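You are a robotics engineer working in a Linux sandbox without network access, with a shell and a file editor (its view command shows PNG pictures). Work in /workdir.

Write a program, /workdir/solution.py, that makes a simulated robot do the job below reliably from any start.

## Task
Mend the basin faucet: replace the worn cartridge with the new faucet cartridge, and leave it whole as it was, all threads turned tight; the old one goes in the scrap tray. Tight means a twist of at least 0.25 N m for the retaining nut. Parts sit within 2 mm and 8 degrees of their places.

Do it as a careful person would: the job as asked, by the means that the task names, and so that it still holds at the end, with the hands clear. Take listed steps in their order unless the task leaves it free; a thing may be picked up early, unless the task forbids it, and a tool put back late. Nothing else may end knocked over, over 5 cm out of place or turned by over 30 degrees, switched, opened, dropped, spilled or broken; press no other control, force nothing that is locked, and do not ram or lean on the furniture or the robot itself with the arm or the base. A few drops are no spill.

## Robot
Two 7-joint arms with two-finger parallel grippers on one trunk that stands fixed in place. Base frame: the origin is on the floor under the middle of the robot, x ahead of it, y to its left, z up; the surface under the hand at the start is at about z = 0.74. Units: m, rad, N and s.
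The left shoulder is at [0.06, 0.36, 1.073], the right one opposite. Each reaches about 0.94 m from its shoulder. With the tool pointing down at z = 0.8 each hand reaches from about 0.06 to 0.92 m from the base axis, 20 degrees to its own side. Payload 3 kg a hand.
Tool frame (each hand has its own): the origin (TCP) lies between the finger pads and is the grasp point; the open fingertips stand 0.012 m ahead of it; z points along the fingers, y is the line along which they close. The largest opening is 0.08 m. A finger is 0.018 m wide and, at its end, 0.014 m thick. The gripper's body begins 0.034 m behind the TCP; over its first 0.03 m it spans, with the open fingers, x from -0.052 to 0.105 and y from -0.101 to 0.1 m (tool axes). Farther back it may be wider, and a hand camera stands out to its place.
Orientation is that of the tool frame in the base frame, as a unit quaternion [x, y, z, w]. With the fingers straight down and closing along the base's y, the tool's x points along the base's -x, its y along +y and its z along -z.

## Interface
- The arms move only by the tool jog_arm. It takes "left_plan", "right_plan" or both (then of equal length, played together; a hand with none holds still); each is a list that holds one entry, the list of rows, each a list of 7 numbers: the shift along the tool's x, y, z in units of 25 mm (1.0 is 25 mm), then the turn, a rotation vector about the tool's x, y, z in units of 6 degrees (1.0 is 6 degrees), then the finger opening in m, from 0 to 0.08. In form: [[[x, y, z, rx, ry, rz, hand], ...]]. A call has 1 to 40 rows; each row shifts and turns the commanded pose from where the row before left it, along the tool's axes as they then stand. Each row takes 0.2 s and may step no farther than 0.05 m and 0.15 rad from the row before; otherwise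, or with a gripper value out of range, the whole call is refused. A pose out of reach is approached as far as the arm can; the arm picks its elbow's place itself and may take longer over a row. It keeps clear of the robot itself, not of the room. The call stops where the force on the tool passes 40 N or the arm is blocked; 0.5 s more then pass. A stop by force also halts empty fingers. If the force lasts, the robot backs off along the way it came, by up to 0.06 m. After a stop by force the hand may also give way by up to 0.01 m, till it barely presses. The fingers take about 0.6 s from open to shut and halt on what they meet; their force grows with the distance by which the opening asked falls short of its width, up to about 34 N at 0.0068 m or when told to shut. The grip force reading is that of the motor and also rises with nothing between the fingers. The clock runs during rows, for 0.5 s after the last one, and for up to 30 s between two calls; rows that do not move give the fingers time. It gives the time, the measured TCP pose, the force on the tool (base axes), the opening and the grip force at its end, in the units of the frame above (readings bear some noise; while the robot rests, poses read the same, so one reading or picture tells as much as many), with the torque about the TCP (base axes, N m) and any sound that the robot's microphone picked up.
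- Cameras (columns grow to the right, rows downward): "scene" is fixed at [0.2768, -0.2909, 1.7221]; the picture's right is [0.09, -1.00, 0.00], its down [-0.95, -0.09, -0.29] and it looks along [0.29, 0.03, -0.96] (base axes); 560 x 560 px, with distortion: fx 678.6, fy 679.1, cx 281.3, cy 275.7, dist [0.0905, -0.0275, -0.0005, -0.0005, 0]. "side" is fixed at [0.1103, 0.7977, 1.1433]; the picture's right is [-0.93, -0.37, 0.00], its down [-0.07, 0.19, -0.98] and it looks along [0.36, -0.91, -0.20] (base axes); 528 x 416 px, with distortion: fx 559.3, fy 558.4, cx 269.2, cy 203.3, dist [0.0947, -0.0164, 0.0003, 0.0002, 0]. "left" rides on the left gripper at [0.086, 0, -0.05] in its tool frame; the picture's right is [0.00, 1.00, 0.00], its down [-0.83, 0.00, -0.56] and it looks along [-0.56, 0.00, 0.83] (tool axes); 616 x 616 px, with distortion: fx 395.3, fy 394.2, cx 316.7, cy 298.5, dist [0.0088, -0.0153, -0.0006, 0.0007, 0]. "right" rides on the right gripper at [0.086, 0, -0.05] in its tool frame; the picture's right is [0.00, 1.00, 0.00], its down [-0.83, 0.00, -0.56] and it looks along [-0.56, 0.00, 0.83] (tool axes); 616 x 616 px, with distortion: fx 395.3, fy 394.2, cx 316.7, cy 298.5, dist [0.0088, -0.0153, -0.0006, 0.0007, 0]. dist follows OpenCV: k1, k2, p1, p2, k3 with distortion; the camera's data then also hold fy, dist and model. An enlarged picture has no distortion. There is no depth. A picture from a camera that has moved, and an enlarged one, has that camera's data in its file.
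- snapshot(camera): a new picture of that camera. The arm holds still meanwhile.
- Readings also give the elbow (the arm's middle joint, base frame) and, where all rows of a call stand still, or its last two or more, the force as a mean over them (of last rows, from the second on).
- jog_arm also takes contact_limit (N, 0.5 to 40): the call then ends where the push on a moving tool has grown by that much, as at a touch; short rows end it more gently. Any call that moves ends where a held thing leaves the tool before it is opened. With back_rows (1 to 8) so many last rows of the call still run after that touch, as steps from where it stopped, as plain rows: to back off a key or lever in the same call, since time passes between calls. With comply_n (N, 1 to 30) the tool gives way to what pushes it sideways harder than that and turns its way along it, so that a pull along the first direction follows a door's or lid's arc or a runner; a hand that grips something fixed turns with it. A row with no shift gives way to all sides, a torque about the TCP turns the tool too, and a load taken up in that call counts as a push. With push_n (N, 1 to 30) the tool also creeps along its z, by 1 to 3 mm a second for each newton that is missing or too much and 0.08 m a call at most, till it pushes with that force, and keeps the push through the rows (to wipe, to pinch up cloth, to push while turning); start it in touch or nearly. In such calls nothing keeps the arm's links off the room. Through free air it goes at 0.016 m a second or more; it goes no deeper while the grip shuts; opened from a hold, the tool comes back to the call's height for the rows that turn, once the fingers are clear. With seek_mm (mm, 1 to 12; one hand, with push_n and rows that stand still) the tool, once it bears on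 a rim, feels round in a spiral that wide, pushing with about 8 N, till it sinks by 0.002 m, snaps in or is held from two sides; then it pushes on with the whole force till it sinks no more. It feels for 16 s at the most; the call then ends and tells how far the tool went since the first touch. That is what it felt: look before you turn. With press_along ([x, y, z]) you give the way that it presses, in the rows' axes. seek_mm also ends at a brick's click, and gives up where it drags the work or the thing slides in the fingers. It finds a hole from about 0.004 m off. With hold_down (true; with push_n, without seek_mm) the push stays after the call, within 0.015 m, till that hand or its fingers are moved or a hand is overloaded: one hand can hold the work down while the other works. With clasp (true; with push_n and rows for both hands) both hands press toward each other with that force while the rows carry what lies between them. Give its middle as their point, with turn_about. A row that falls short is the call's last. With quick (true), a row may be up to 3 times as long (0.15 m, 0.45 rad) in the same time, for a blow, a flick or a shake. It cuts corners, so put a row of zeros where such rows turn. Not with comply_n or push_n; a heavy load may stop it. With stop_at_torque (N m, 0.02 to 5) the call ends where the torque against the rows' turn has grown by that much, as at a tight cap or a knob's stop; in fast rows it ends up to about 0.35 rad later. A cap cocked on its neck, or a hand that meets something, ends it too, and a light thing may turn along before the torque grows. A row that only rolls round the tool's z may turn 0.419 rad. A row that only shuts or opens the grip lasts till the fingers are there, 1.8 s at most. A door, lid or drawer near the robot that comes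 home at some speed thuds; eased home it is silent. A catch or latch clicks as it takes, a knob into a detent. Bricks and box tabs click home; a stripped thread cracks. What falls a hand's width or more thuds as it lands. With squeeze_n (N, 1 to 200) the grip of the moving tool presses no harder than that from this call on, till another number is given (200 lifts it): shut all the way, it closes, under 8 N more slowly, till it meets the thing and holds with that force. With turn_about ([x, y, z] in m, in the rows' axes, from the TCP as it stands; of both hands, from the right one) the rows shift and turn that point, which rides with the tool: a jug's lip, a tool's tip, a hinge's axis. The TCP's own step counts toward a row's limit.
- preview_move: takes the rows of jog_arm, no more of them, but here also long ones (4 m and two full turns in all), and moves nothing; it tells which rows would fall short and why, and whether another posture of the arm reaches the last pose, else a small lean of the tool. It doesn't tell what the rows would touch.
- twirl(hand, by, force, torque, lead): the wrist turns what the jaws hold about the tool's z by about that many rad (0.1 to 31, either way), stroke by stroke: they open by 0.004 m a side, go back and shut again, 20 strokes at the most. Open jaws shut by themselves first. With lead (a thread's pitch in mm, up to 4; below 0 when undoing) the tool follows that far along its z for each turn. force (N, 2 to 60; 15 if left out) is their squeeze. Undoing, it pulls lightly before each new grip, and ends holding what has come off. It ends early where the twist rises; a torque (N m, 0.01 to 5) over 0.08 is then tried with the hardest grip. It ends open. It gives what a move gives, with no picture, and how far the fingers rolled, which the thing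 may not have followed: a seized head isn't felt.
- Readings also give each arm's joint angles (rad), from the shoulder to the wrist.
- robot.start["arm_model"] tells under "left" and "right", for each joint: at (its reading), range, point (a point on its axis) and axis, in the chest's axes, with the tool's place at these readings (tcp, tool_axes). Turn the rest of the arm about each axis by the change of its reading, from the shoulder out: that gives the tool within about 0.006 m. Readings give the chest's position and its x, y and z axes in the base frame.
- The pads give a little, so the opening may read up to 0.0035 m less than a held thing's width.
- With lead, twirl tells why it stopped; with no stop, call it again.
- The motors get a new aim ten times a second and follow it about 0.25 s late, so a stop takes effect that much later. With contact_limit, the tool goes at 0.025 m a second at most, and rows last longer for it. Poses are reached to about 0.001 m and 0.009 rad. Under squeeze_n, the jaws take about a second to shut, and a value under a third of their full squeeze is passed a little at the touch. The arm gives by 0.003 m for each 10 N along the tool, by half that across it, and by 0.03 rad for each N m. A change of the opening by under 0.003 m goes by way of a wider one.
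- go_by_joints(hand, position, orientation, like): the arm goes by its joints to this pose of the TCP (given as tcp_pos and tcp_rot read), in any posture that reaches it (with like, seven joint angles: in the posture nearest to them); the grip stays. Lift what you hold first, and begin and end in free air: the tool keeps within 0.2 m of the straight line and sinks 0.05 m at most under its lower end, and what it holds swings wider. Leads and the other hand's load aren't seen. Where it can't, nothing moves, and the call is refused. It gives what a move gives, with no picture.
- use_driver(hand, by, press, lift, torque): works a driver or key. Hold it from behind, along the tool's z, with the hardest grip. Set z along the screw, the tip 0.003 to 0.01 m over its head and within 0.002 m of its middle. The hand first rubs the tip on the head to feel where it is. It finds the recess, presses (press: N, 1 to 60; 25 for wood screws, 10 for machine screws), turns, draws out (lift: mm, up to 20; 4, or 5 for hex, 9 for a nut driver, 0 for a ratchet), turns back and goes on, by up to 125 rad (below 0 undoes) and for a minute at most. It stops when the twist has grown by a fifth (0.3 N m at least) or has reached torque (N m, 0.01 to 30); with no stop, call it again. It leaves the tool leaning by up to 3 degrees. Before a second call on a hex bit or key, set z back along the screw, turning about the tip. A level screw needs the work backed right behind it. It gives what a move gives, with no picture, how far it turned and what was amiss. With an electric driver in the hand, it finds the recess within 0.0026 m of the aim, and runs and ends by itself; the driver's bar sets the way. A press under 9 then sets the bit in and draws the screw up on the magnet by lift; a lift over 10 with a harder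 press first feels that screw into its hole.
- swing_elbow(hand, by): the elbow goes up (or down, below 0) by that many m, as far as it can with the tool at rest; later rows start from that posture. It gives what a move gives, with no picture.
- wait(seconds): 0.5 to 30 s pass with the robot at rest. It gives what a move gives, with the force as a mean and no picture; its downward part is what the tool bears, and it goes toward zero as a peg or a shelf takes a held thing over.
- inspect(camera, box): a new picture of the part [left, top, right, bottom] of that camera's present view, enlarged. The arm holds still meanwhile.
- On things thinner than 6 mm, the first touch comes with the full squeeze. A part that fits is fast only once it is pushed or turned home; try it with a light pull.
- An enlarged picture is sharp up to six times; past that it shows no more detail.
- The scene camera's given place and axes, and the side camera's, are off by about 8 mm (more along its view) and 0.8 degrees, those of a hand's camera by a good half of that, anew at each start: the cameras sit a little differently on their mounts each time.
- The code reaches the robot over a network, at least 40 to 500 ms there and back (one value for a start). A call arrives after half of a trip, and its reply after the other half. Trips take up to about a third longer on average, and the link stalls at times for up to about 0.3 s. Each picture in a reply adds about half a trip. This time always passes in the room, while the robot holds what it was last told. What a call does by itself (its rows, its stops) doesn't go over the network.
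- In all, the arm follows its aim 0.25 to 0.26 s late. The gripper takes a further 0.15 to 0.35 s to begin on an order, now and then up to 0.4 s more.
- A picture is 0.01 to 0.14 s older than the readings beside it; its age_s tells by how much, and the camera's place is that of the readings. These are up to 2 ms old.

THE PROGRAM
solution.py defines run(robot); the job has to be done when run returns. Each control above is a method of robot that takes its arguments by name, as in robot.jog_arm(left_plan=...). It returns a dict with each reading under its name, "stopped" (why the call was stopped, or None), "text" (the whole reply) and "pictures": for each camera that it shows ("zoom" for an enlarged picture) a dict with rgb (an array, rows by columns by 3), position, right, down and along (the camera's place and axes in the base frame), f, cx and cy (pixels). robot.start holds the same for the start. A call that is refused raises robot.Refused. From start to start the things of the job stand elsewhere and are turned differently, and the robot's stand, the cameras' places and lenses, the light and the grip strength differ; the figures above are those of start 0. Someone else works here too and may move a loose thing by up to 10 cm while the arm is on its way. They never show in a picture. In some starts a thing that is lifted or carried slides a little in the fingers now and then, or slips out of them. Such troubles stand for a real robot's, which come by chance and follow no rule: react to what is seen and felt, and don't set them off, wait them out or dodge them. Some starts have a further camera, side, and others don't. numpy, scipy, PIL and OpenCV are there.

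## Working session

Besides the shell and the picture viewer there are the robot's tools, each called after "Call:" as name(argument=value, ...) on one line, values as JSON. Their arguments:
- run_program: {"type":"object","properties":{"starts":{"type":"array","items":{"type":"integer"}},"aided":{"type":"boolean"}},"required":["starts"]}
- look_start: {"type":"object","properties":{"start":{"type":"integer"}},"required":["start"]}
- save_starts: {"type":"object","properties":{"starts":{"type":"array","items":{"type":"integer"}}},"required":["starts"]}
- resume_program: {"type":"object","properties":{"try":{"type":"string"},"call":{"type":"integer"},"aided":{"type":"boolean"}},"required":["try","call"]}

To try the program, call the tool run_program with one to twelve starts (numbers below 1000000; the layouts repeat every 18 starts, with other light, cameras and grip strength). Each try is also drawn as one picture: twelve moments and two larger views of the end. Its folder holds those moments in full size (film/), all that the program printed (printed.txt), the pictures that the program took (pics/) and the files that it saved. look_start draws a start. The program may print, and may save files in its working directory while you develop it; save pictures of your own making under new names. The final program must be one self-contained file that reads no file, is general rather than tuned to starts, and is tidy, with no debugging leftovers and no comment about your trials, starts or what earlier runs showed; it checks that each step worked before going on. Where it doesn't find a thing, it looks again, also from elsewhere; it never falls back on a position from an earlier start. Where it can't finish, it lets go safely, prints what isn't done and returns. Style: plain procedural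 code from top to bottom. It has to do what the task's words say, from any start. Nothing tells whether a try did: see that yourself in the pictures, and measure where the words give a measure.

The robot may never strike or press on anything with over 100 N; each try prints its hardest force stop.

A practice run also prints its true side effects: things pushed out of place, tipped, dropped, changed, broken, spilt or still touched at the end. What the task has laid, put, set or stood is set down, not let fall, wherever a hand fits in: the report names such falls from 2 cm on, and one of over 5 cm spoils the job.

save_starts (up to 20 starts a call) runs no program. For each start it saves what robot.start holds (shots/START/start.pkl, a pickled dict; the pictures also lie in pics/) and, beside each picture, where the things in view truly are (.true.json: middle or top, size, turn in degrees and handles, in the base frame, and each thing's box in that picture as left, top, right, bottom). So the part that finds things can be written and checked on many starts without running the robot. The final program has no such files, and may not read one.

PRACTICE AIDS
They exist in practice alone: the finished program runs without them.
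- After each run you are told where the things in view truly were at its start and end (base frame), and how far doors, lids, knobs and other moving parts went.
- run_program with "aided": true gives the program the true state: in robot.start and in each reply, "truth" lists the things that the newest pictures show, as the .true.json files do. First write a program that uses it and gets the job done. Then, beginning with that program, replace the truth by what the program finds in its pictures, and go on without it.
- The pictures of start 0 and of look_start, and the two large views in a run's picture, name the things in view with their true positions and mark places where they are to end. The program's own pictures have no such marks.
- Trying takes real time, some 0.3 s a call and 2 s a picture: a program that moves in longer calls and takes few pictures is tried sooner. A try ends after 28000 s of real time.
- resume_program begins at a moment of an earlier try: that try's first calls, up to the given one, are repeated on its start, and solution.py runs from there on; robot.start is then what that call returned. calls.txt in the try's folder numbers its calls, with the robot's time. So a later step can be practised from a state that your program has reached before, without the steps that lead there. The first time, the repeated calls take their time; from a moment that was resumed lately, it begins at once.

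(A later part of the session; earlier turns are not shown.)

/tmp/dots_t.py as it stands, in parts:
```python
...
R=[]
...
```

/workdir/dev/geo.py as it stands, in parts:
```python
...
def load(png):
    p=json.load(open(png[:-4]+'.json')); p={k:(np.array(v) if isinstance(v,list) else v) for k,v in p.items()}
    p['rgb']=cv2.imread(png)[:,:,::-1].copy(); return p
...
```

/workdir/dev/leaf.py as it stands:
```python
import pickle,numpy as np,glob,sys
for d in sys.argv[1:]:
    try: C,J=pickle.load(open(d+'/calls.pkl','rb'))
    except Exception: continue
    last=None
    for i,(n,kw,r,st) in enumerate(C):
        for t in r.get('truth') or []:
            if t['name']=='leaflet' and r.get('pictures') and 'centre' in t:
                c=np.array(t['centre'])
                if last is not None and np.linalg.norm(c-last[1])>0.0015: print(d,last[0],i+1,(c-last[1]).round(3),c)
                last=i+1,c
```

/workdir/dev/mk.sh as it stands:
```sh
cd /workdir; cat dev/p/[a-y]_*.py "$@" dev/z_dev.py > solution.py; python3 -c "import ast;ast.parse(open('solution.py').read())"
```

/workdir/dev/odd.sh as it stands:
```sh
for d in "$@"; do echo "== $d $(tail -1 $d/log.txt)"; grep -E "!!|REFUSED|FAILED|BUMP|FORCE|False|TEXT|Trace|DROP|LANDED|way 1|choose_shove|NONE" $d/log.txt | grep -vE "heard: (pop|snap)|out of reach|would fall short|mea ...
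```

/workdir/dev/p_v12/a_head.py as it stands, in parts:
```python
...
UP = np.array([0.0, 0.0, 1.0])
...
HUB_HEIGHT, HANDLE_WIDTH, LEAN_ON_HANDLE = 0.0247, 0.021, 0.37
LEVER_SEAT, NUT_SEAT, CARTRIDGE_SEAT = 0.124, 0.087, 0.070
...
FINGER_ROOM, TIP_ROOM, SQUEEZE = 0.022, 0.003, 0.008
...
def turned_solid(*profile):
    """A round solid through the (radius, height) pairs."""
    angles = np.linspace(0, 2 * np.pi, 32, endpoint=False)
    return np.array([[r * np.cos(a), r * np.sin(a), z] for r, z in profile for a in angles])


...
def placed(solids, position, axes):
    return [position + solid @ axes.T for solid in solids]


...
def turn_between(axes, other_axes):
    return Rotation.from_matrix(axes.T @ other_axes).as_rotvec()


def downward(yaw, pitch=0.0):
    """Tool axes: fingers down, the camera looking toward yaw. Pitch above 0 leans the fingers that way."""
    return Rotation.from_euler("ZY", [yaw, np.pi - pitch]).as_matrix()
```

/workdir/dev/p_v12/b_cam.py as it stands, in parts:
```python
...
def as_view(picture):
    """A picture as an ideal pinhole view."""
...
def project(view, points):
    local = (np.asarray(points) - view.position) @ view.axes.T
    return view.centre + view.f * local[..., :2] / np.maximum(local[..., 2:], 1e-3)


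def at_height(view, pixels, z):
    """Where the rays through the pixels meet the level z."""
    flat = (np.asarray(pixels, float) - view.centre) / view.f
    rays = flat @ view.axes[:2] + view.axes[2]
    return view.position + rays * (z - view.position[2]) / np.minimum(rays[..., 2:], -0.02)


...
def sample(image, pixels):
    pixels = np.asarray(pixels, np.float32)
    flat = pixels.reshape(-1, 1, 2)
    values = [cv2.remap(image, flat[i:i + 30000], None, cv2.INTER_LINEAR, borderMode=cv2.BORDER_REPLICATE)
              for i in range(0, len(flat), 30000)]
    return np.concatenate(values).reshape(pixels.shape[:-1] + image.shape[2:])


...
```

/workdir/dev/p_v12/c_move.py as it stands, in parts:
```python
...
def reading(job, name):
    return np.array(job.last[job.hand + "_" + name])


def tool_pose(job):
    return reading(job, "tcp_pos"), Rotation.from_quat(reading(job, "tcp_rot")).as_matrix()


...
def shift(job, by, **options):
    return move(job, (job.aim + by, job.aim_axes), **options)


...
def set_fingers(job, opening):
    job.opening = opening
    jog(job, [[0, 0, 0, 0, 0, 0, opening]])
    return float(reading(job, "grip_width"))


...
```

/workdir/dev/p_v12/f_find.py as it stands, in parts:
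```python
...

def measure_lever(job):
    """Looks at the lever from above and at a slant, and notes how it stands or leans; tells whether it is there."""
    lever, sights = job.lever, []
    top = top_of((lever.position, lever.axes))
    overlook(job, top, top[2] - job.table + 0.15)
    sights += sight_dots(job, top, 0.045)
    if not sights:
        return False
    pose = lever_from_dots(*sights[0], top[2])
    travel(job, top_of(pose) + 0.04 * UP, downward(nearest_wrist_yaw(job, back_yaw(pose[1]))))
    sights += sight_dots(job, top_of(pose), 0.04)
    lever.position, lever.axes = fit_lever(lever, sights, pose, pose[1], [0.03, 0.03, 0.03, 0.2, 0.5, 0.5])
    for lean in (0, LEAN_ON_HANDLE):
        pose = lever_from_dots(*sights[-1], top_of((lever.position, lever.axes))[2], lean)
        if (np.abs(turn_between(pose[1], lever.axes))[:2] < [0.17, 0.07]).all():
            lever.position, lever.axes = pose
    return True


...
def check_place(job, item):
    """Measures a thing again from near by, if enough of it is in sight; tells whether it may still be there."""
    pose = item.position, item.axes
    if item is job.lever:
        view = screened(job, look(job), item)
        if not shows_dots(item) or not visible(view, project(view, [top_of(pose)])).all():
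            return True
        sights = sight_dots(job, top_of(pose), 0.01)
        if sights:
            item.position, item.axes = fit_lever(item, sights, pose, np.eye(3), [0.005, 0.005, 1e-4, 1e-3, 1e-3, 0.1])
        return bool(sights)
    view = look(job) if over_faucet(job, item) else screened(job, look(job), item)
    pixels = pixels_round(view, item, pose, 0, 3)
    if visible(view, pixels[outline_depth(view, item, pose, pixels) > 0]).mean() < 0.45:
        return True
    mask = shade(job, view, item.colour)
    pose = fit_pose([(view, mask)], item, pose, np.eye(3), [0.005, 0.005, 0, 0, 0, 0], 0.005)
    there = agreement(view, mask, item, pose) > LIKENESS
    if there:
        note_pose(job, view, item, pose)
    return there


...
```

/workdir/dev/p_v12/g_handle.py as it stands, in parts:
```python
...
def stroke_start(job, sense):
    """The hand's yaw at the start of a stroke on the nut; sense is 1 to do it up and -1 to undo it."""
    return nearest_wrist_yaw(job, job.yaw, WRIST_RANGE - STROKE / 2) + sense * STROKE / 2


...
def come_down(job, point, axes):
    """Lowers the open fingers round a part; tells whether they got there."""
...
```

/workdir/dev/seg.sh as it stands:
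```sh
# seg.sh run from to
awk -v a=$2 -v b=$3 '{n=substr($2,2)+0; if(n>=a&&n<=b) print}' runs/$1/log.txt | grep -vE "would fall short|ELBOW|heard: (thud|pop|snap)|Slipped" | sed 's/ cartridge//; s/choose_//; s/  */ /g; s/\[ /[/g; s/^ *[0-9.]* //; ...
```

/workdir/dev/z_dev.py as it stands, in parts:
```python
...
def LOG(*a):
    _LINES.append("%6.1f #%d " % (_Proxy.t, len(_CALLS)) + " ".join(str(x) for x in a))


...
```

View /tmp/m.png

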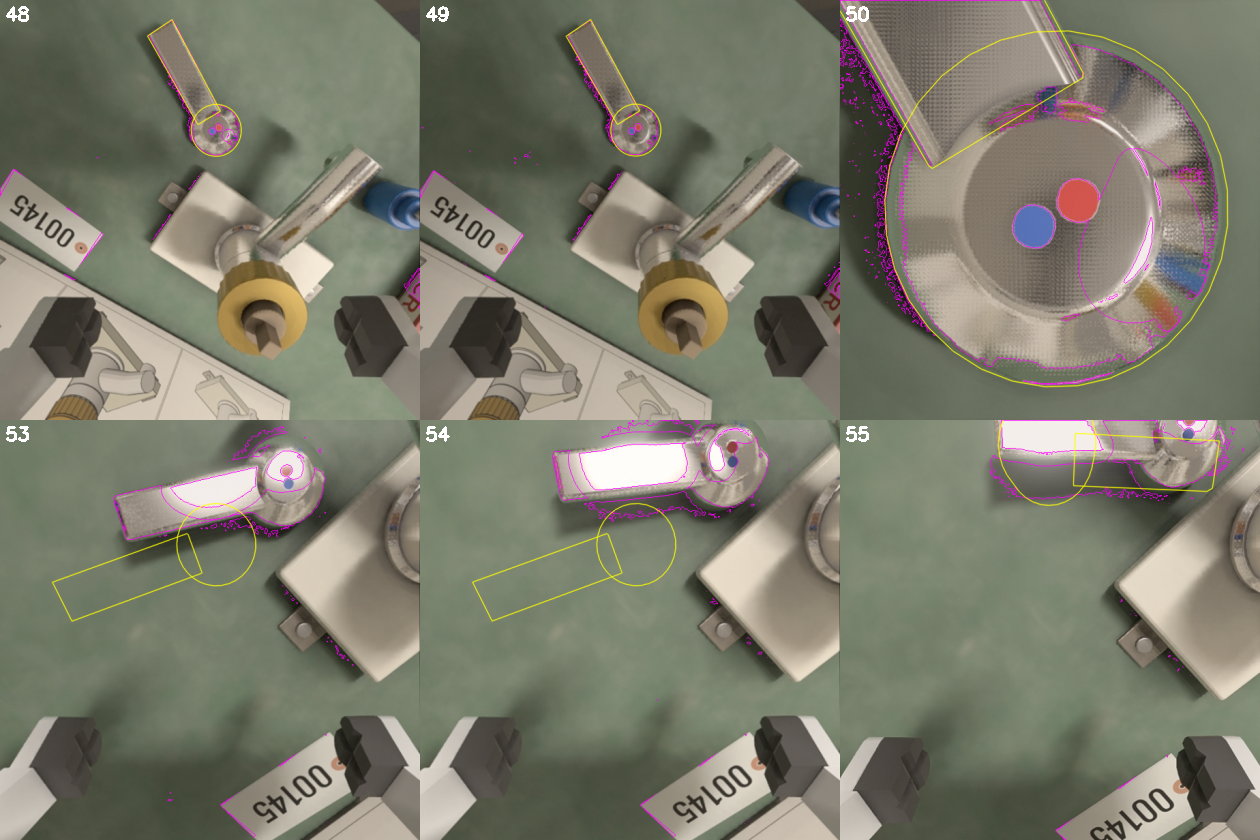

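```bash
cd /workdir; cat > /tmp/e.py <<'E'
def sub(f,old,new):
    p='dev/p/'+f; s=open(p).read(); assert s.count(old)==1,(f,old,s.count(old)); open(p,'w').write(s.replace(old,new))
sub('f_find.py','''def measure_lever(job):''','''def mirrors_lamp(view, pose):
    """Whether the top of a lever in this pose glares so much that its dots may be washed out."""
    rim = project(view, placed([turned_solid((0.008, HUB_HEIGHT))], *pose)[0])
    return (sample(view.rgb, rim).min(1) > 225).mean() > 0.35


def measure_lever(job):''')
sub('f_find.py','''        return bool(sights)
''','''        return bool(sights) or mirrors_lamp(view, pose)
''')
E
python /tmp/e.py; sh dev/mk.sh; python - <<'E'
import sys,json,glob,cv2,numpy as np
src=''.join(open(f).read() for f in sorted(glob.glob('/workdir/dev/p/[a-y]_*.py'))); exec(src)
for n in ('272','288','336'):
    p=json.load(open(f'/workdir/runs/066_start400/pics/{n}_right.json')); p['rgb']=cv2.imread(f'/workdir/runs/066_start400/pics/{n}_right.png')[...,::-1]
    v=as_view(p); top=at_height(v,[323,479 if n!='336' else 470],0.74+HUB_HEIGHT)
    print(n,mirrors_lamp(v,(top-UP*HUB_HEIGHT,np.eye(3))))
E
```

```text
272 True
288 True
336 False
```

Call:
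run_program(starts=[409,410,411,412,413,414,416,417,418,419,420,421], aided=true)

```text
start 409: the program ran to its end; ended at 486 s after 253 calls; force stops 0; side effects: none; picture: runs/067_start409/film.png
truly, at the start (base frame, m): faucet cartridge middle [0.402, -0.034, 0.773], turned -76.0 degrees; retaining nut middle [0.59, -0.32, 0.839], turned -90.0 degrees; faucet lever middle [0.559, -0.32, 0.88], turned -90.0 degrees; worn cartridge middle [0.588, -0.32, 0.843], turned -90.0 degrees; scrap tray top [0.553, -0.141, 0.744], turned -97.0 degrees; number zero tile middle [0.475, 0.017, 0.789], turned -90.0 degrees; number three tile middle [0.475, 0.058, 0.789], turned -90.0 degrees; number nine tile middle [0.475, 0.099, 0.789], turned -90.0 degrees; scrap tray middle [0.553, -0.141, 0.757], turned -97.0 degrees; number one tile middle [0.475, 0.14, 0.789], turned -90.0 degrees; leaflet middle [0.781, -0.242, 0.873], turned -102.0 degrees; oak number board middle [0.6, 0.14, 0.757], turned -90.0 degrees; number six tile middle [0.475, 0.181, 0.789], turned -90.0 degrees; tile holder middle [0.475, 0.14, 0.754], turned -90.0 degrees
truly, at the end (base frame, m): faucet cartridge middle [0.588, -0.32, 0.843], turned -90.0 degrees; retaining nut middle [0.59, -0.32, 0.839], turned -76.0 degrees; faucet lever middle [0.559, -0.32, 0.88], turned -90.0 degrees; worn cartridge middle [0.554, -0.142, 0.777], turned -94.0 degrees; scrap tray top [0.553, -0.141, 0.744], turned -97.0 degrees; leaflet middle [0.781, -0.242, 0.873], turned -102.0 degrees; scrap tray middle [0.553, -0.141, 0.757], turned -97.0 degrees; number six tile middle [0.475, 0.181, 0.789], turned -90.0 degrees; number one tile middle [0.475, 0.14, 0.789], turned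 -90.0 degrees; number zero tile middle [0.475, 0.222, 0.789], turned -90.0 degrees; number nine tile middle [0.475, 0.099, 0.789], turned -90.0 degrees; number eight tile middle [0.475, 0.263, 0.789], turned -90.0 degrees; number three tile middle [0.475, 0.058, 0.789], turned -90.0 degrees; number zero tile middle [0.475, 0.017, 0.789], turned -90.0 degrees; tile holder middle [0.475, 0.14, 0.754], turned -90.0 degrees

start 410: the program ran to its end; ended at 573 s after 265 calls; force stops 0; side effects: none; picture: runs/067_start410/film.png
truly, at the start (base frame, m): faucet cartridge middle [0.434, -0.18, 0.773], turned -111.0 degrees; retaining nut middle [0.54, -0.32, 0.839], turned -90.0 degrees; faucet lever middle [0.509, -0.32, 0.88], turned -90.0 degrees; worn cartridge middle [0.538, -0.32, 0.843], turned -90.0 degrees; scrap tray top [0.575, -0.13, 0.744], turned -87.0 degrees; number zero tile middle [0.425, 0.017, 0.789], turned -90.0 degrees; number three tile middle [0.425, 0.058, 0.789], turned -90.0 degrees; number nine tile middle [0.425, 0.099, 0.789], turned -90.0 degrees; number one tile middle [0.425, 0.14, 0.789], turned -90.0 degrees; number six tile middle [0.425, 0.181, 0.789], turned -90.0 degrees; tile holder middle [0.425, 0.14, 0.754], turned -90.0 degrees; number zero tile middle [0.425, 0.222, 0.789], turned -90.0 degrees
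truly, at the end (base frame, m): faucet cartridge middle [0.538, -0.321, 0.843], turned -89.0 degrees; retaining nut middle [0.54, -0.32, 0.839], turned -97.0 degrees; faucet lever middle [0.509, -0.32, 0.88], turned -90.0 degrees; worn cartridge middle [0.575, -0.131, 0.777], turned -94.0 degrees; scrap tray top [0.575, -0.13, 0.744], turned -87.0 degrees; leaflet middle [0.769, -0.346, 0.873], turned -88.0 degrees; scrap tray middle [0.575, -0.13, 0.757], turned -87.0 degrees; number nine tile middle [0.425, 0.099, 0.789], turned -90.0 degrees; number three tile middle [0.425, 0.058, 0.789], turned -90.0 degrees; number one tile middle [0.425, 0.14, 0.789], turned -90.0 degrees; number zero tile middle [0.425, 0.017, 0.789], turned -90.0 degrees; number six tile middle [0.425, 0.181, 0.789], turned -90.0 degrees; number zero tile middle [0.425, 0.222, 0.789], turned -90.0 degrees; tile holder middle [0.425, 0.14, 0.754], turned -90.0 degrees; number eight tile middle [0.425, 0.263, 0.789], turned -90.0 degrees

start 411: the program ran to its end; ended at 528 s after 259 calls; force stops 0; side effects: none; picture: runs/067_start411/film.png
truly, at the start (base frame, m): faucet cartridge middle [0.542, -0.157, 0.773], turned -107.0 degrees; retaining nut middle [0.64, -0.32, 0.839], turned -90.0 degrees; faucet lever middle [0.609, -0.32, 0.88], turned -90.0 degrees; worn cartridge middle [0.638, -0.32, 0.843], turned -90.0 degrees; scrap tray top [0.675, -0.13, 0.744], turned -87.0 degrees; number zero tile middle [0.525, 0.017, 0.789], turned -90.0 degrees; number three tile middle [0.525, 0.058, 0.789], turned -90.0 degrees; number nine tile middle [0.525, 0.099, 0.789], turned -90.0 degrees; measuring jug middle [0.22, -0.773, 1.02], turned 180.0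 degrees; number one tile middle [0.525, 0.14, 0.789], turned -90.0 degrees; number six tile middle [0.525, 0.181, 0.789], turned -90.0 degrees; number zero tile middle [0.525, 0.222, 0.789], turned -90.0 degrees; tile holder middle [0.525, 0.14, 0.754], turned -90.0 degrees; oak number board middle [0.65, 0.14, 0.757], turned -90.0 degrees; number eight tile middle [0.525, 0.263, 0.789], turned -90.0 degrees; tape dispenser middle [0.25, -0.773, 1.408], turned -180.0 degrees
truly, at the end (base frame, m): faucet cartridge middle [0.638, -0.32, 0.843], turned -90.0 degrees; retaining nut middle [0.64, -0.32, 0.839], turned -127.0 degrees; faucet lever middle [0.609, -0.32, 0.88], turned -90.0 degrees; worn cartridge middle [0.675, -0.13, 0.777], turned -94.0 degrees; scrap tray top [0.675, -0.13, 0.744], turned -87.0 degrees; leaflet middle [0.858, -0.193, 0.873], turned -90.0 degrees; scrap tray middle [0.675, -0.13, 0.757], turned -87.0 degrees; number six tile middle [0.525, 0.181, 0.789], turned -90.0 degrees; number one tile middle [0.525, 0.14, 0.789], turned -90.0 degrees; number zero tile middle [0.525, 0.222, 0.789], turned -90.0 degrees; number nine tile middle [0.525, 0.099, 0.789], turned -90.0 degrees; number eight tile middle [0.525, 0.263, 0.789], turned -90.0 degrees; number zero tile middle [0.525, 0.017, 0.789], turned -90.0 degrees; number three tile middle [0.525, 0.058, 0.789], turned -90.0 degrees; tile holder middle [0.525, 0.14, 0.754], turned -90.0 degrees

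start 412: the program ran to its end; ended at 512 s after 255 calls; force stops 0; side effects: none; picture: runs/067_start412/film.png
truly, at the start (base frame, m): faucet cartridge middle [0.468, -0.193, 0.773], turned 168.0 degrees; retaining nut middle [0.64, -0.32, 0.839], turned -90.0 degrees; faucet lever middle [0.609, -0.32, 0.88], turned -90.0 degrees; worn cartridge middle [0.638, -0.32, 0.843], turned -90.0 degrees; scrap tray top [0.623, -0.132, 0.744], turned -89.0 degrees; number three tile middle [0.525, 0.058, 0.789], turned -90.0 degrees; number zero tile middle [0.525, 0.017, 0.789], turned -90.0 degrees; number nine tile middle [0.525, 0.099, 0.789], turned -90.0 degrees; number one tile middle [0.525, 0.14, 0.789], turned -90.0 degrees; number six tile middle [0.525, 0.181, 0.789], turned -90.0 degrees; number zero tile middle [0.525, 0.222, 0.789], turned -90.0 degrees; oak number board middle [0.65, 0.14, 0.757], turned -90.0 degrees; tile holder middle [0.525, 0.14, 0.754], turned -90.0 degrees; measuring jug middle [0.22, -0.773, 1.02], turned 180.0 degrees; number eight tile middle [0.525, 0.263, 0.789], turned -90.0 degrees; scrap tray middle [0.623, -0.132, 0.757], turned -89.0 degrees
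truly, at the end (base frame, m): faucet cartridge middle [0.638, -0.32, 0.843], turned -90.0 degrees; retaining nut middle [0.64, -0.32, 0.839], turned -97.0 degrees; faucet lever middle [0.609, -0.32, 0.88], turned -90.0 degrees; worn cartridge middle [0.621, -0.132, 0.777], turned -85.0 degrees; scrap tray top [0.623, -0.132, 0.744], turned -89.0 degrees; leaflet middle [0.818, -0.422, 0.873], turned -91.0 degrees; scrap tray middle [0.623, -0.132, 0.757], turned -89.0 degrees; number six tile middle [0.525, 0.181, 0.789], turned -90.0 degrees; number zero tile middle [0.525, 0.222, 0.789], turned -90.0 degrees; number one tile middle [0.525, 0.14, 0.789], turned -90.0 degrees; number eight tile middle [0.525, 0.263, 0.789], turned -90.0 degrees; number nine tile middle [0.525, 0.099, 0.789], turned -90.0 degrees; number zero tile middle [0.525, 0.017, 0.789], turned -90.0 degrees; number three tile middle [0.525, 0.058, 0.789], turned -90.0 degrees; tile holder middle [0.525, 0.14, 0.754], turned -90.0 degrees

start 413: the program ran to its end; ended at 476 s after 250 calls; force stops 0; side effects: none; picture: runs/067_start413/film.png
truly, at the start (base frame, m): faucet cartridge middle [0.471, -0.378, 0.773], turned 175.0 degrees; retaining nut middle [0.54, -0.32, 0.839], turned -90.0 degrees; faucet lever middle [0.509, -0.32, 0.88], turned -90.0 degrees; worn cartridge middle [0.538, -0.32, 0.843], turned -90.0 degrees; scrap tray top [0.575, -0.13, 0.744], turned -87.0 degrees; scrap tray middle [0.575, -0.13, 0.757], turned -87.0 degrees; leaflet middle [0.775, -0.224, 0.873], turned -93.0 degrees; number zero tile middle [0.425, 0.017, 0.789], turned -90.0 degrees; number three tile middle [0.425, 0.058, 0.789], turned -90.0 degrees; measuring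 jug middle [0.12, -0.773, 1.02], turned 180.0 degrees; number nine tile middle [0.425, 0.099, 0.789], turned -90.0 degrees; oak number board middle [0.55, 0.14, 0.757], turned -90.0 degrees; number one tile middle [0.425, 0.14, 0.789], turned -90.0 degrees; tile holder middle [0.425, 0.14, 0.754], turned -90.0 degrees
truly, at the end (base frame, m): faucet cartridge middle [0.538, -0.32, 0.843], turned -90.0 degrees; retaining nut middle [0.54, -0.32, 0.839], turned -65.0 degrees; faucet lever middle [0.509, -0.32, 0.88], turned -90.0 degrees; worn cartridge middle [0.573, -0.13, 0.777], turned -94.0 degrees; scrap tray top [0.575, -0.13, 0.744], turned -87.0 degrees; leaflet middle [0.775, -0.224, 0.873], turned -93.0 degrees; scrap tray middle [0.575, -0.13, 0.757], turned -87.0 degrees; number one tile middle [0.425, 0.14, 0.789], turned -90.0 degrees; number nine tile middle [0.425, 0.099, 0.789], turned -90.0 degrees; number three tile middle [0.425, 0.058, 0.789], turned -90.0 degrees; number zero tile middle [0.425, 0.017, 0.789], turned -90.0 degrees; tile holder middle [0.425, 0.14, 0.754], turned -90.0 degrees

start 414: the program ran to its end; ended at 507 s after 259 calls; force stops 0; side effects: none; picture: runs/067_start414/film.png
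truly, at the start (base frame, m): faucet cartridge middle [0.546, -0.277, 0.773], turned -152.0 degrees; retaining nut middle [0.64, -0.32, 0.839], turned -90.0 degrees; faucet lever middle [0.609, -0.32, 0.88], turned -90.0 degrees; worn cartridge middle [0.638, -0.32, 0.843], turned -90.0 degrees; scrap tray top [0.554, -0.123, 0.744], turned -123.0 degrees; number zero tile middle [0.525, 0.017, 0.789], turned -90.0 degrees; number three tile middle [0.525, 0.058, 0.789], turned -90.0 degrees; number nine tile middle [0.525, 0.099, 0.789], turned -90.0 degrees; number one tile middle [0.525, 0.14, 0.789], turned -90.0 degrees; scrap tray middle [0.554, -0.123, 0.757], turned -123.0 degrees; number six tile middle [0.525, 0.181, 0.789], turned -90.0 degrees; tile holder middle [0.525, 0.14, 0.754], turned -90.0 degrees; measuring jug middle [0.22, -0.773, 1.02], turned 180.0 degrees; number zero tile middle [0.525, 0.222, 0.789], turned -90.0 degrees; number eight tile middle [0.525, 0.263, 0.789], turned -90.0 degrees; oak number board middle [0.65, 0.14, 0.757], turned -90.0 degrees
truly, at the end (base frame, m): faucet cartridge middle [0.638, -0.32, 0.843], turned -90.0 degrees; retaining nut middle [0.64, -0.32, 0.839], turned -73.0 degrees; faucet lever middle [0.609, -0.32, 0.88], turned -90.0 degrees; worn cartridge middle [0.551, -0.122, 0.777], turned -94.0 degrees; scrap tray top [0.554, -0.123, 0.744], turned -123.0 degrees; leaflet middle [0.834, -0.388, 0.873], turned -95.0 degrees; scrap tray middle [0.554, -0.123, 0.757], turned -123.0 degrees; number zero tile middle [0.525, 0.017, 0.789], turned -90.0 degrees; number nine tile middle [0.525, 0.099, 0.789], turned -90.0 degrees; number one tile middle [0.525, 0.14, 0.789], turned -90.0 degrees;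 number three tile middle [0.525, 0.058, 0.789], turned -90.0 degrees; number six tile middle [0.525, 0.181, 0.789], turned -90.0 degrees

start 416: the program ran to its end; ended at 482 s after 258 calls; force stops 0; side effects: none; picture: runs/067_start416/film.png
truly, at the start (base frame, m): faucet cartridge middle [0.463, -0.182, 0.773], turned -138.0 degrees; retaining nut middle [0.64, -0.32, 0.839], turned -90.0 degrees; faucet lever middle [0.609, -0.32, 0.88], turned -90.0 degrees; worn cartridge middle [0.638, -0.32, 0.843], turned -90.0 degrees; scrap tray top [0.675, -0.13, 0.744], turned -87.0 degrees; number zero tile middle [0.525, 0.017, 0.789], turned -90.0 degrees; number three tile middle [0.525, 0.058, 0.789], turned -90.0 degrees; number nine tile middle [0.525, 0.099, 0.789], turned -90.0 degrees; measuring jug middle [0.22, -0.773, 1.02], turned 180.0 degrees; number one tile middle [0.525, 0.14, 0.789], turned -90.0 degrees; number six tile middle [0.525, 0.181, 0.789], turned -90.0 degrees; number zero tile middle [0.525, 0.222, 0.789], turned -90.0 degrees; tile holder middle [0.525, 0.14, 0.754], turned -90.0 degrees; number eight tile middle [0.525, 0.263, 0.789], turned -90.0 degrees
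truly, at the end (base frame, m): faucet cartridge middle [0.638, -0.32, 0.843], turned -90.0 degrees; retaining nut middle [0.64, -0.32, 0.839], turned -31.0 degrees; faucet lever middle [0.609, -0.32, 0.88], turned -90.0 degrees; worn cartridge middle [0.673, -0.129, 0.777], turned -94.0 degrees; scrap tray top [0.675, -0.13, 0.744], turned -87.0 degrees; leaflet middle [0.876, -0.365, 0.873], turned -92.0 degrees; scrap tray middle [0.675, -0.13, 0.757], turned -87.0 degrees; number zero tile middle [0.525, 0.017, 0.789], turned -90.0 degrees; number nine tile middle [0.525, 0.099, 0.789], turned -90.0 degrees; number one tile middle [0.525, 0.14, 0.789], turned -90.0 degrees; number three tile middle [0.525, 0.058, 0.789], turned -90.0 degrees; number six tile middle [0.525, 0.181, 0.789], turned -90.0 degrees

start 417: the program ran to its end; ended at 553 s after 250 calls; force stops 0; side effects: none; picture: runs/067_start417/film.png
truly, at the start (base frame, m): faucet cartridge middle [0.535, -0.375, 0.773], turned -171.0 degrees; retaining nut middle [0.64, -0.32, 0.839], turned -90.0 degrees; faucet lever middle [0.609, -0.32, 0.88], turned -90.0 degrees; worn cartridge middle [0.638, -0.32, 0.843], turned -90.0 degrees; scrap tray top [0.643, -0.144, 0.744], turned 81.0 degrees; number zero tile middle [0.525, 0.017, 0.789], turned -90.0 degrees; number three tile middle [0.525, 0.058, 0.789], turned -90.0 degrees; number nine tile middle [0.525, 0.099, 0.789], turned -90.0 degrees; number one tile middle [0.525, 0.14, 0.789], turned -90.0 degrees; number six tile middle [0.525, 0.181, 0.789], turned -90.0 degrees; tile holder middle [0.525, 0.14, 0.754], turned -90.0 degrees; number zero tile middle [0.525, 0.222, 0.789], turned -90.0 degrees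; measuring jug middle [0.22, -0.773, 1.02], turned 180.0 degrees; number eight tile middle [0.525, 0.263, 0.789], turned -90.0 degrees; oak number board middle [0.65, 0.14, 0.757], turned -90.0 degrees; scrap tray middle [0.643, -0.144, 0.757], turned 81.0 degrees
truly, at the end (base frame, m): faucet cartridge middle [0.638, -0.32, 0.843], turned -90.0 degrees; retaining nut middle [0.64, -0.32, 0.839], turned -55.0 degrees; faucet lever middle [0.609, -0.32, 0.88], turned -90.0 degrees; worn cartridge middle [0.643, -0.144, 0.777], turned -95.0 degrees; scrap tray top [0.643, -0.144, 0.744], turned 81.0 degrees; leaflet middle [0.857, -0.235, 0.873], turned -89.0 degrees; scrap tray middle [0.643, -0.144, 0.757], turned 81.0 degrees; number one tile middle [0.525, 0.14, 0.789], turned -90.0 degrees; number six tile middle [0.525, 0.181, 0.789], turned -90.0 degrees; number nine tile middle [0.525, 0.099, 0.789], turned -90.0 degrees; number zero tile middle [0.525, 0.017, 0.789], turned -90.0 degrees; number zero tile middle [0.525, 0.222, 0.789], turned -90.0 degrees; number three tile middle [0.525, 0.058, 0.789], turned -90.0 degrees; number eight tile middle [0.525, 0.263, 0.789], turned -90.0 degrees; tile holder middle [0.525, 0.14, 0.754], turned -90.0 degrees

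start 418: the program ran to its end; ended at 557 s after 295 calls; force stops 0; side effects: none; picture: runs/067_start418/film.png
truly, at the start (base frame, m): faucet cartridge middle [0.463, -0.22, 0.773], turned 121.0 degrees; retaining nut middle [0.64, -0.32, 0.839], turned -90.0 degrees; faucet lever middle [0.609, -0.32, 0.88], turned -90.0 degrees; worn cartridge middle [0.638, -0.32, 0.843], turned -90.0 degrees; scrap tray top [0.591, -0.144, 0.744], turned -75.0 degrees; number zero tile middle [0.525, 0.017, 0.789], turned -90.0 degrees; number three tile middle [0.525, 0.058, 0.789], turned -90.0 degrees; number nine tile middle [0.525, 0.099, 0.789], turned -90.0 degrees; measuring jug middle [0.22, -0.773, 1.02], turned 180.0 degrees; number one tile middle [0.525, 0.14, 0.789], turned -90.0 degrees; scrap tray middle [0.591, -0.144, 0.757], turned -75.0 degrees; number six tile middle [0.525, 0.181, 0.789], turned -90.0 degrees; tile holder middle [0.525, 0.14, 0.754], turned -90.0 degrees; oak number board middle [0.65, 0.14, 0.757], turned -90.0 degrees; number zero tile middle [0.525, 0.222, 0.789], turned -90.0 degrees
truly, at the end (base frame, m): faucet cartridge middle [0.638, -0.32, 0.843], turned -90.0 degrees; retaining nut middle [0.64, -0.32, 0.839], turned -152.0 degrees; faucet lever middle [0.609, -0.32, 0.88], turned -90.0 degrees; worn cartridge middle [0.589, -0.144, 0.777], turned -85.0 degrees; scrap tray top [0.591, -0.144, 0.744], turned -75.0 degrees; leaflet middle [0.816, -0.253, 0.873], turned -100.0 degrees; scrap tray middle [0.591, -0.144, 0.757], turned -75.0 degrees; number one tile middle [0.525, 0.14, 0.789], turned -90.0 degrees; number six tile middle [0.525, 0.181, 0.789], turned -90.0 degrees; number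 nine tile middle [0.525, 0.099, 0.789], turned -90.0 degrees; number zero tile middle [0.525, 0.017, 0.789], turned -90.0 degrees; number zero tile middle [0.525, 0.222, 0.789], turned -90.0 degrees; number three tile middle [0.525, 0.058, 0.789], turned -90.0 degrees; number eight tile middle [0.525, 0.263, 0.789], turned -90.0 degrees

start 419: the program ran to its end; ended at 526 s after 266 calls; force stops 0; side effects: none; picture: runs/067_start419/film.png
truly, at the start (base frame, m): faucet cartridge middle [0.426, -0.095, 0.773], turned -133.0 degrees; retaining nut middle [0.59, -0.32, 0.839], turned -90.0 degrees; faucet lever middle [0.559, -0.32, 0.88], turned -90.0 degrees; worn cartridge middle [0.588, -0.32, 0.843], turned -90.0 degrees; scrap tray top [0.58, -0.132, 0.744], turned 124.0 degrees; number zero tile middle [0.475, 0.017, 0.789], turned -90.0 degrees; number three tile middle [0.475, 0.058, 0.789], turned -90.0 degrees; number nine tile middle [0.475, 0.099, 0.789], turned -90.0 degrees; number one tile middle [0.475, 0.14, 0.789], turned -90.0 degrees; scrap tray middle [0.58, -0.132, 0.757], turned 124.0 degrees; oak number board middle [0.6, 0.14, 0.757], turned -90.0 degrees; number six tile middle [0.475, 0.181, 0.789], turned -90.0 degrees; tile holder middle [0.475, 0.14, 0.754], turned -90.0 degrees; leaflet middle [0.796, -0.243, 0.873], turned -88.0 degrees; number zero tile middle [0.475, 0.222, 0.789], turned -90.0 degrees; number eight tile middle [0.475, 0.263, 0.789], turned -90.0 degrees
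truly, at the end (base frame, m): faucet cartridge middle [0.588, -0.321, 0.843], turned -90.0 degrees; retaining nut middle [0.59, -0.32, 0.839], turned -93.0 degrees; faucet lever middle [0.559, -0.32, 0.88], turned -90.0 degrees; worn cartridge middle [0.58, -0.13, 0.777], turned -95.0 degrees; scrap tray top [0.58, -0.132, 0.744], turned 124.0 degrees; leaflet middle [0.796, -0.243, 0.873], turned -88.0 degrees; scrap tray middle [0.58, -0.132, 0.757], turned 124.0 degrees; number one tile middle [0.475, 0.14, 0.789], turned -90.0 degrees; number nine tile middle [0.475, 0.099, 0.789], turned -90.0 degrees; number three tile middle [0.475, 0.058, 0.789], turned -90.0 degrees; number zero tile middle [0.475, 0.017, 0.789], turned -90.0 degrees; tile holder middle [0.475, 0.14, 0.754], turned -90.0 degrees

start 420: the program ran to its end; ended at 630 s after 285 calls; force stops 0; side effects: none; picture: runs/067_start420/film.png
truly, at the start (base frame, m): faucet cartridge middle [0.405, -0.22, 0.773], turned 171.0 degrees; retaining nut middle [0.54, -0.32, 0.839], turned -90.0 degrees; faucet lever middle [0.509, -0.32, 0.88], turned -90.0 degrees; worn cartridge middle [0.538, -0.32, 0.843], turned -90.0 degrees; scrap tray top [0.575, -0.13, 0.744], turned -87.0 degrees; number zero tile middle [0.425, 0.017, 0.789], turned -90.0 degrees; number three tile middle [0.425, 0.058, 0.789], turned -90.0 degrees; number nine tile middle [0.425, 0.099, 0.789], turned -90.0 degrees; number one tile middle [0.425, 0.14, 0.789], turned -90.0 degrees; number six tile middle [0.425, 0.181, 0.789], turned -90.0 degrees; tile holder middle [0.425, 0.14, 0.754], turned -90.0 degrees; scrap tray middle [0.575, -0.13, 0.757], turned -87.0 degrees; number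 zero tile middle [0.425, 0.222, 0.789], turned -90.0 degrees; oak number board middle [0.55, 0.14, 0.757], turned -90.0 degrees; measuring jug middle [0.12, -0.773, 1.02], turned 180.0 degrees
truly, at the end (base frame, m): faucet cartridge middle [0.538, -0.32, 0.843], turned -90.0 degrees; retaining nut middle [0.54, -0.32, 0.839], turned -86.0 degrees; faucet lever middle [0.509, -0.32, 0.88], turned -90.0 degrees; worn cartridge middle [0.573, -0.13, 0.777], turned -94.0 degrees; scrap tray top [0.575, -0.13, 0.744], turned -87.0 degrees; leaflet middle [0.781, -0.285, 0.873], turned -94.0 degrees; scrap tray middle [0.575, -0.13, 0.757], turned -87.0 degrees; number nine tile middle [0.425, 0.099, 0.789], turned -90.0 degrees; number one tile middle [0.425, 0.14, 0.789], turned -90.0 degrees; number three tile middle [0.425, 0.058, 0.789], turned -90.0 degrees; number six tile middle [0.425, 0.181, 0.789], turned -90.0 degrees; number zero tile middle [0.425, 0.017, 0.789], turned -90.0 degrees; number zero tile middle [0.425, 0.222, 0.789], turned -90.0 degrees; number eight tile middle [0.425, 0.263, 0.789], turned -90.0 degrees; tile holder middle [0.425, 0.14, 0.754], turned -90.0 degrees

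start 421: the program ran to its end; ended at 533 s after 248 calls; force stops 0; side effects: none; picture: runs/067_start421/film.png
truly, at the start (base frame, m): faucet cartridge middle [0.72, -0.043, 0.773], turned 144.0 degrees; retaining nut middle [0.74, -0.32, 0.839], turned -90.0 degrees; faucet lever middle [0.709, -0.32, 0.88], turned -90.0 degrees; worn cartridge middle [0.738, -0.32, 0.843], turned -90.0 degrees; scrap tray top [0.607, -0.226, 0.744], turned 84.0 degrees; measuring jug middle [0.32, -0.773, 1.02], turned 180.0 degrees; number zero tile middle [0.625, 0.017, 0.789], turned -90.0 degrees; number three tile middle [0.625, 0.058, 0.789], turned -90.0 degrees; number nine tile middle [0.625, 0.099, 0.789], turned -90.0 degrees; number one tile middle [0.625, 0.14, 0.789], turned -90.0 degrees; number six tile middle [0.625, 0.181, 0.789], turned -90.0 degrees; number zero tile middle [0.625, 0.222, 0.789], turned -90.0 degrees; tile holder middle [0.625, 0.14, 0.754], turned -90.0 degrees; scrap tray middle [0.607, -0.226, 0.757], turned 84.0 degrees; number eight tile middle [0.625, 0.263, 0.789], turned -90.0 degrees
truly, at the end (base frame, m): faucet cartridge middle [0.739, -0.32, 0.843], turned -90.0 degrees; retaining nut middle [0.74, -0.32, 0.839], turned -86.0 degrees; faucet lever middle [0.709, -0.32, 0.88], turned -89.0 degrees; worn cartridge middle [0.606, -0.225, 0.777], turned -94.0 degrees; scrap tray top [0.607, -0.226, 0.744], turned 84.0 degrees; leaflet middle [0.944, -0.338, 0.873], turned -81.0 degrees; scrap tray middle [0.607, -0.226, 0.757], turned 84.0 degrees; number zero tile middle [0.625, 0.017, 0.789], turned -90.0 degrees
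```

```bash
cd /workdir; sh dev/odd.sh runs/067_*; python dev/leaf.py runs/067_*
```

```text
== runs/067_start409  485.9 #253 END
== runs/067_start410  572.9 #265 END
#55 measure_lever FAILED
== runs/067_start411  528.2 #259 END
#157 check_place False nut at [95.1 -88.2 0. ] y-168 t0 ERR [-2.9 -86.1 0.1] y-96.7 truetilt 0
#157 take_loose FAILED
== runs/067_start412  512.0 #255 END
== runs/067_start413  476.4 #250 END
== runs/067_start414  506.5 #259 END
== runs/067_start416  481.8 #258 END
#156 check_place False nut at [79.2 86.8 0. ] y-95 t0 ERR [7.3 84.6 0. ] y-131.7 truetilt 0
#156 take_loose FAILED
== runs/067_start417  552.8 #250 END
== runs/067_start418  556.8 #295 END
#170 check_place False nut at [152.3 62.7 0. ] y-116 t0 ERR [-38.3 -75.9 -0.2] y-111.0 truetilt 0
#170 take_loose FAILED
#179 grip yaw 93 pitch -52 way 1 cost 1.60
#188 lower_into_place False
== runs/067_start419  525.7 #266 END
#132 check_place False new at [162.6 -224. 0. ] y-44 t0 ERR [16.2 -83.9 0. ] y2.4 truetilt 0
#132 take_loose FAILED
== runs/067_start420  630.0 #285 END
#236 lower_into_place False
== runs/067_start421  532.9 #248 END
```

```bash
cd /workdir; sh dev/seg.sh 067_start418 168 262 130; echo; sh dev/seg.sh 067_start420 222 290 130; python - <<'E'
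import pickle,glob,numpy as np
for d in sorted(glob.glob('/workdir/runs/067_*')):
    C,J=pickle.load(open(d+'/calls.pkl','rb'))
    h=J['hand']; t=[r[h+'_torque'][2] for n,k,r,s in C if k.get('stop_at_torque')==0.5 and r.get('stopped')]
    f=max(np.linalg.norm(r[h+'_ft_force']) for n,k,r,s in C if h+'_ft_force' in r)
    print(d[-3:],t,round(f,1), sum('thud' in r['text'] for n,k,r,s in C))
E
```

```text
#168 grip yaw 15 pitch 0 way 0 cost 0.05
#170 check_place False nut at [152.3 62.7 0. ] y-116 t0 ERR [-38.3 -75.9 -0.2] y-111.0 T0
#170 take_loose FAILED
#174 find nut at [113.4 -13.1 0. ] y-128 t0 ERR [-0.5 0.5 -0.2] y-122.8 T0
#179 grip yaw 93 pitch -52 way 1 cost 1.60
#181 check_place True nut at [112.3 -12.1 0. ] y-128 t0 ERR [0.6 -0.5 -0.2] y-122.8 T0
#186 check_place True nut at [113.4 -12.1 -0. ] y-128 t0 ERR [0.4 -0.6 -0.2] y-122.8 T0
#188 lower_into_place False
#190 set_down [0.145 -0.138 0.032] yaw 5 pitch -40
#192 measure_held True nut at [138.5 -139.5 30.3] y144 t10 ERR [2.4 0.5 -0.9] y-121.7 T12 inhand [-22.3 0.5 16.3]
#199 find nut at [142.1 -137.3 0. ] y-101 t0 ERR [-0.1 -0.8 -0.2] y-6.8 T0
#200 grip yaw 0 pitch 0 way 0 cost 0.04
#202 check_place True nut at [141.7 -138.4 0. ] y-101 t0 ERR [0.3 0.3 -0.2] y-6.8 T0
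#206 check_place True nut at [142. -138. 0.] y-101 t0 ERR [-0.1 -0. -0.2] y-6.8 T0
#210 measure_held True nut at [0.4 -0.5 153.5] y-50 t0 ERR [0.6 0.6 -0.7] y-6.6 T0 inhand [0.3 0.5 17.2]
#213 lower_to nut at [0.2 -0.8 91.4] y-50 t0
#213 lower_into_place True
#244 stroke 97 : the torque grew by the amoun
#248 stroke 9 the torque grew by the amount
#250 do_up_nut True
#253 find_on_faucet True nut at [-0.8 -0.1 86.1] y0 t0 ERR [0.9 0.2 -1.1] y62.9 T0
#253 bring DONE nut

#222 find lever at [65.4 -135.7 0. ] y-13 t0 ERR [0.2 0.2 -0.5] y-0.3 T0
#223 grip yaw -13 pitch 0 way 0 cost 0.09
#227 check_place True lever at [65.6 -135.6 0. ] y-13 t0 ERR [0. 0.1 -0.5] y-0.3 T0
#231 check_place True lever at [65.7 -135.5 0. ] y-13 t0 ERR [-0. -0. -0.5] y-0.3 T0
#236 measure_held True lever at [-1.7 -1.1 149.8] y0 t22 ERR [5.8 0.3 11.3] y-0.0 T21 inhand [-2.3 0.4 18. ]
#236 lower_into_place False
#238 set_down [0.068 -0.136 0.018] yaw 6 pitch -23
#241 measure_held True lever at [73.8 -134.6 69.8] y7 t1 ERR [0.3 0.4 -2.7] y-0.2 T2 inhand [-1.7 0.5 17.5]
#254 find lever at [73.3 -135. -0.2] y7 t0 ERR [-0.2 -0.2 -0.7] y-0.5 T0
#255 grip yaw 7 pitch 0 way 0 cost 0.09
#259 check_place True lever at [73.1 -135.3 -0.3] y7 t0 ERR [0. 0.1 -0.8] y-0.4 T0
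#265 check_place True lever at [73.8 -136.1 -0.3] y7 t0 ERR [0.4 0.3 -0.8] y-1.0 T0
#270 measure_held True lever at [-0.3 -1.2 153.3] y0 t0 ERR [0.4 0.8 -1.2] y-0.9 T0 inhand [0.5 0.6 14.1]
#272 lower_to lever at [-0.1 -0.3 123.8] y-0 t0 ERR [0.3 -0.1 -30.7] y-1.4 T0
#272 lower_into_place True
#275 press_lever_home True
#283 find_on_faucet True lever at [-0.3 -0.1 124. ] y-0 t0 ERR [0.4 0.3 -0.5] y-0.4 T0
#283 bring DONE lever
#285 END
409 [-0.35, -0.41, -0.29] 9.1 0
410 [-0.48, -0.41] 10.8 0
411 [-0.14, -0.07] 7.7 0
412 [-0.29, -0.38] 7.6 0
413 [-0.03, -0.37] 6.2 0
414 [-0.57, -0.14] 5.2 0
416 [-0.37, -0.44] 5.2 0
417 [-0.06, -0.48] 6.6 0
418 [-0.55, -0.25] 5.6 0
419 [-0.69, -0.87] 5.9 0
420 [-0.22, -0.48] 7.4 0
421 [-0.58, 0.05] 14.5 0
```

```bash
cd /workdir; python - <<'E'
import pickle,glob,numpy as np
from scipy.spatial.transform import Rotation as R
for s in (411,421,413):
    C,J=pickle.load(open(f'/workdir/runs/067_start{s}/calls.pkl','rb'))
    h=J['hand']; print('==',s)
    idx=[i for i,(n,k,r,_) in enumerate(C) if k.get('stop_at_torque')==0.5]
    yaw=lambda r: np.degrees(np.arctan2(*(-R.from_quat(r[h+'_tcp_rot']).as_matrix()[[1,0],0])))
    for i in idx[-5:]:
        r=C[i][2]; p=C[i-1][2]
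        print(i,'dt %.1f'%(r['time_s']-p['time_s']),'yaw %.1f -> %.1f'%(yaw(p),yaw(r)),'T0',p[h+'_torque'],'T',r[h+'_torque'],'F',r[h+'_ft_force'],'w',r[h+'_grip_width'],r[h+'_grip_force'],(r['stopped'] or '')[:200])
print(C[idx[-1]][2]['text'][:600])
E
```

```text
== 411
200 dt 4.0 yaw 49.5 -> -50.4 T0 [0.01, 0.0, 0.02] T [-0.41, 0.43, 0.0] F [1.2, -3.1, 0.9] w 0.0536 30.2 
203 dt 4.0 yaw 49.8 -> -50.6 T0 [0.0, -0.01, -0.01] T [0.29, -0.34, 0.05] F [0.7, -2.6, 0.5] w 0.0535 30.4 
206 dt 4.1 yaw 49.5 -> -50.4 T0 [-0.01, 0.03, -0.02] T [-0.29, 0.06, -0.07] F [4.1, -1.4, -0.6] w 0.0521 29.5 
209 dt 4.1 yaw 49.9 -> -47.4 T0 [0.0, 0.0, 0.01] T [0.32, -0.17, -0.14] F [0.0, -0.5, 0.0] w 0.0535 28.7 stopped in row 14 (right hand): the torque grew by the amount asked; the commanded pose is now the measured one
212 dt 1.6 yaw 50.3 -> 47.5 T0 [0.03, 0.0, 0.03] T [0.33, 0.49, -0.07] F [0.5, 1.2, 0.2] w 0.0536 29.9 stopped in row 3 (right hand): the torque grew by the amount asked; the commanded pose is now the measured one
== 421
188 dt 3.9 yaw 50.1 -> -50.2 T0 [-0.02, -0.04, 0.0] T [0.32, -0.71, 0.04] F [-2.0, 0.5, -0.5] w 0.0537 39.7 
191 dt 4.7 yaw 49.5 -> -50.1 T0 [-0.01, 0.04, 0.02] T [-0.15, 0.47, -0.01] F [1.4, 0.6, -0.2] w 0.0519 38.8 
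195 dt 4.1 yaw 49.6 -> -49.9 T0 [-0.02, 0.01, -0.02] T [0.59, -0.36, -0.05] F [-0.4, -1.4, -0.3] w 0.0534 39.0 
198 dt 4.1 yaw 50.1 -> -46.6 T0 [-0.02, 0.01, 0.04] T [-0.12, 0.33, -0.58] F [-0.6, 0.3, -0.7] w 0.0535 38.9 stopped in row 14 (right hand): the torque grew by the amount asked; the commanded pose is now the measured one
201 dt 1.7 yaw 49.2 -> 47.8 T0 [0.05, 0.0, -0.01] T [0.31, 0.09, 0.05] F [1.4, 1.5, 0.8] w 0.0522 36.8 stopped in row 3 (right hand): the torque grew by the amount asked; the commanded pose is now the measured one
== 413
192 dt 3.7 yaw 49.9 -> -50.6 T0 [-0.01, 0.01, -0.02] T [-0.2, 0.26, -0.04] F [0.3, -1.2, 1.7] w 0.0529 45.3 
195 dt 3.8 yaw 49.8 -> -50.2 T0 [0.01, 0.0, 0.0] T [-0.01, 0.22, -0.08] F [-1.6, 2.6, 1.1] w 0.054 44.9 
198 dt 3.8 yaw 49.7 -> -50.1 T0 [0.02, 0.0, -0.01] T [0.2, -0.34, 0.06] F [-2.0, 4.9, 0.0] w 0.0529 45.0 
201 dt 4.3 yaw 49.8 -> -49.4 T0 [-0.04, 0.01, -0.03] T [0.08, 0.39, -0.03] F [-0.8, -1.2, 1.2] w 0.0522 41.5 stopped in row 14 (right hand): the torque grew by the amount asked; the commanded pose is now the measured one
204 dt 1.5 yaw 49.9 -> 47.8 T0 [-0.01, 0.04, 0.01] T [-0.64, -0.79, -0.37] F [-2.2, 2.1, -0.5] w 0.0533 44.7 stopped in row 3 (right hand): the torque grew by the amount asked; the commanded pose is now the measured one
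time_s: 412.1
left_tcp_pos: [0.3032, 0.1352, 1.1536]
left_tcp_rot: [0.0, 1.0, -0.001, -0.003]
left_ft_force: [0.0, 0.1, 0.4]
left_torque: [-0.03, 0.02, -0.01]
left_grip_width: 0.0799
left_grip_force: 0.1
left_joint angles: [0.269, -0.787, 0.361, 2.51, 0.262, 1.396, 0.483]
left_elbow: [-0.1124, 0.3772, 1.3513]
right_tcp_pos: [0.5401, -0.32, 0.8443]
right_tcp_rot: [-0.405, 0.914, 0.001, 0.002]
right_ft_force: [-2.2, 2.1, -0.5]
right_torque: [-0.64, -0.79, -0.37]
right_grip_width: 0.0533
right_grip_force: 44.7
right_joint angles: [-0.079, 0.234, 0.152, 2.463, -0.075, 0.447, -0.698]
right_elbow: [
```

```bash
cd /workdir; cat > dev/x_twist.py <<'E'


_do_up = do_up_nut


def do_up_nut(job):
    tight = _do_up(job)
    def true_yaw():
        r = job.robot.snapshot(camera=job.hand)
        return [t["yaw"] for t in r["truth"] if t["name"] == "retaining nut"]
    out = [true_yaw()]
    come_down(job, job.faucet.position + UP * (NUT_SEAT + job.nut.hold), downward(stroke_start(job, 1)))
    set_fingers(job, 0)
    a0 = tool_pose(job)[1]
    for _ in range(12):
        job.last = job.robot.jog_arm(**{job.hand + "_plan": [[[0, 0, 0, 0, 0, 0.4 / 6, 0], [0] * 7, [0] * 7]]})
        t = -reading(job, "torque")[2]
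        out.append("%.1f:%.2f" % (np.degrees(turn_between(a0, tool_pose(job)[1])[2]), t))
        if t > 0.45:
            break
    job.aim, job.aim_axes = tool_pose(job)
    set_fingers(job, job.nut.width + FINGER_ROOM)
    shift(job, 0.03 * UP, step=0.01)
    LOG("TWIST", *out, true_yaw())
    return tight
E
sh dev/mk.sh dev/x_twist.py
```

```text
(no output)
```

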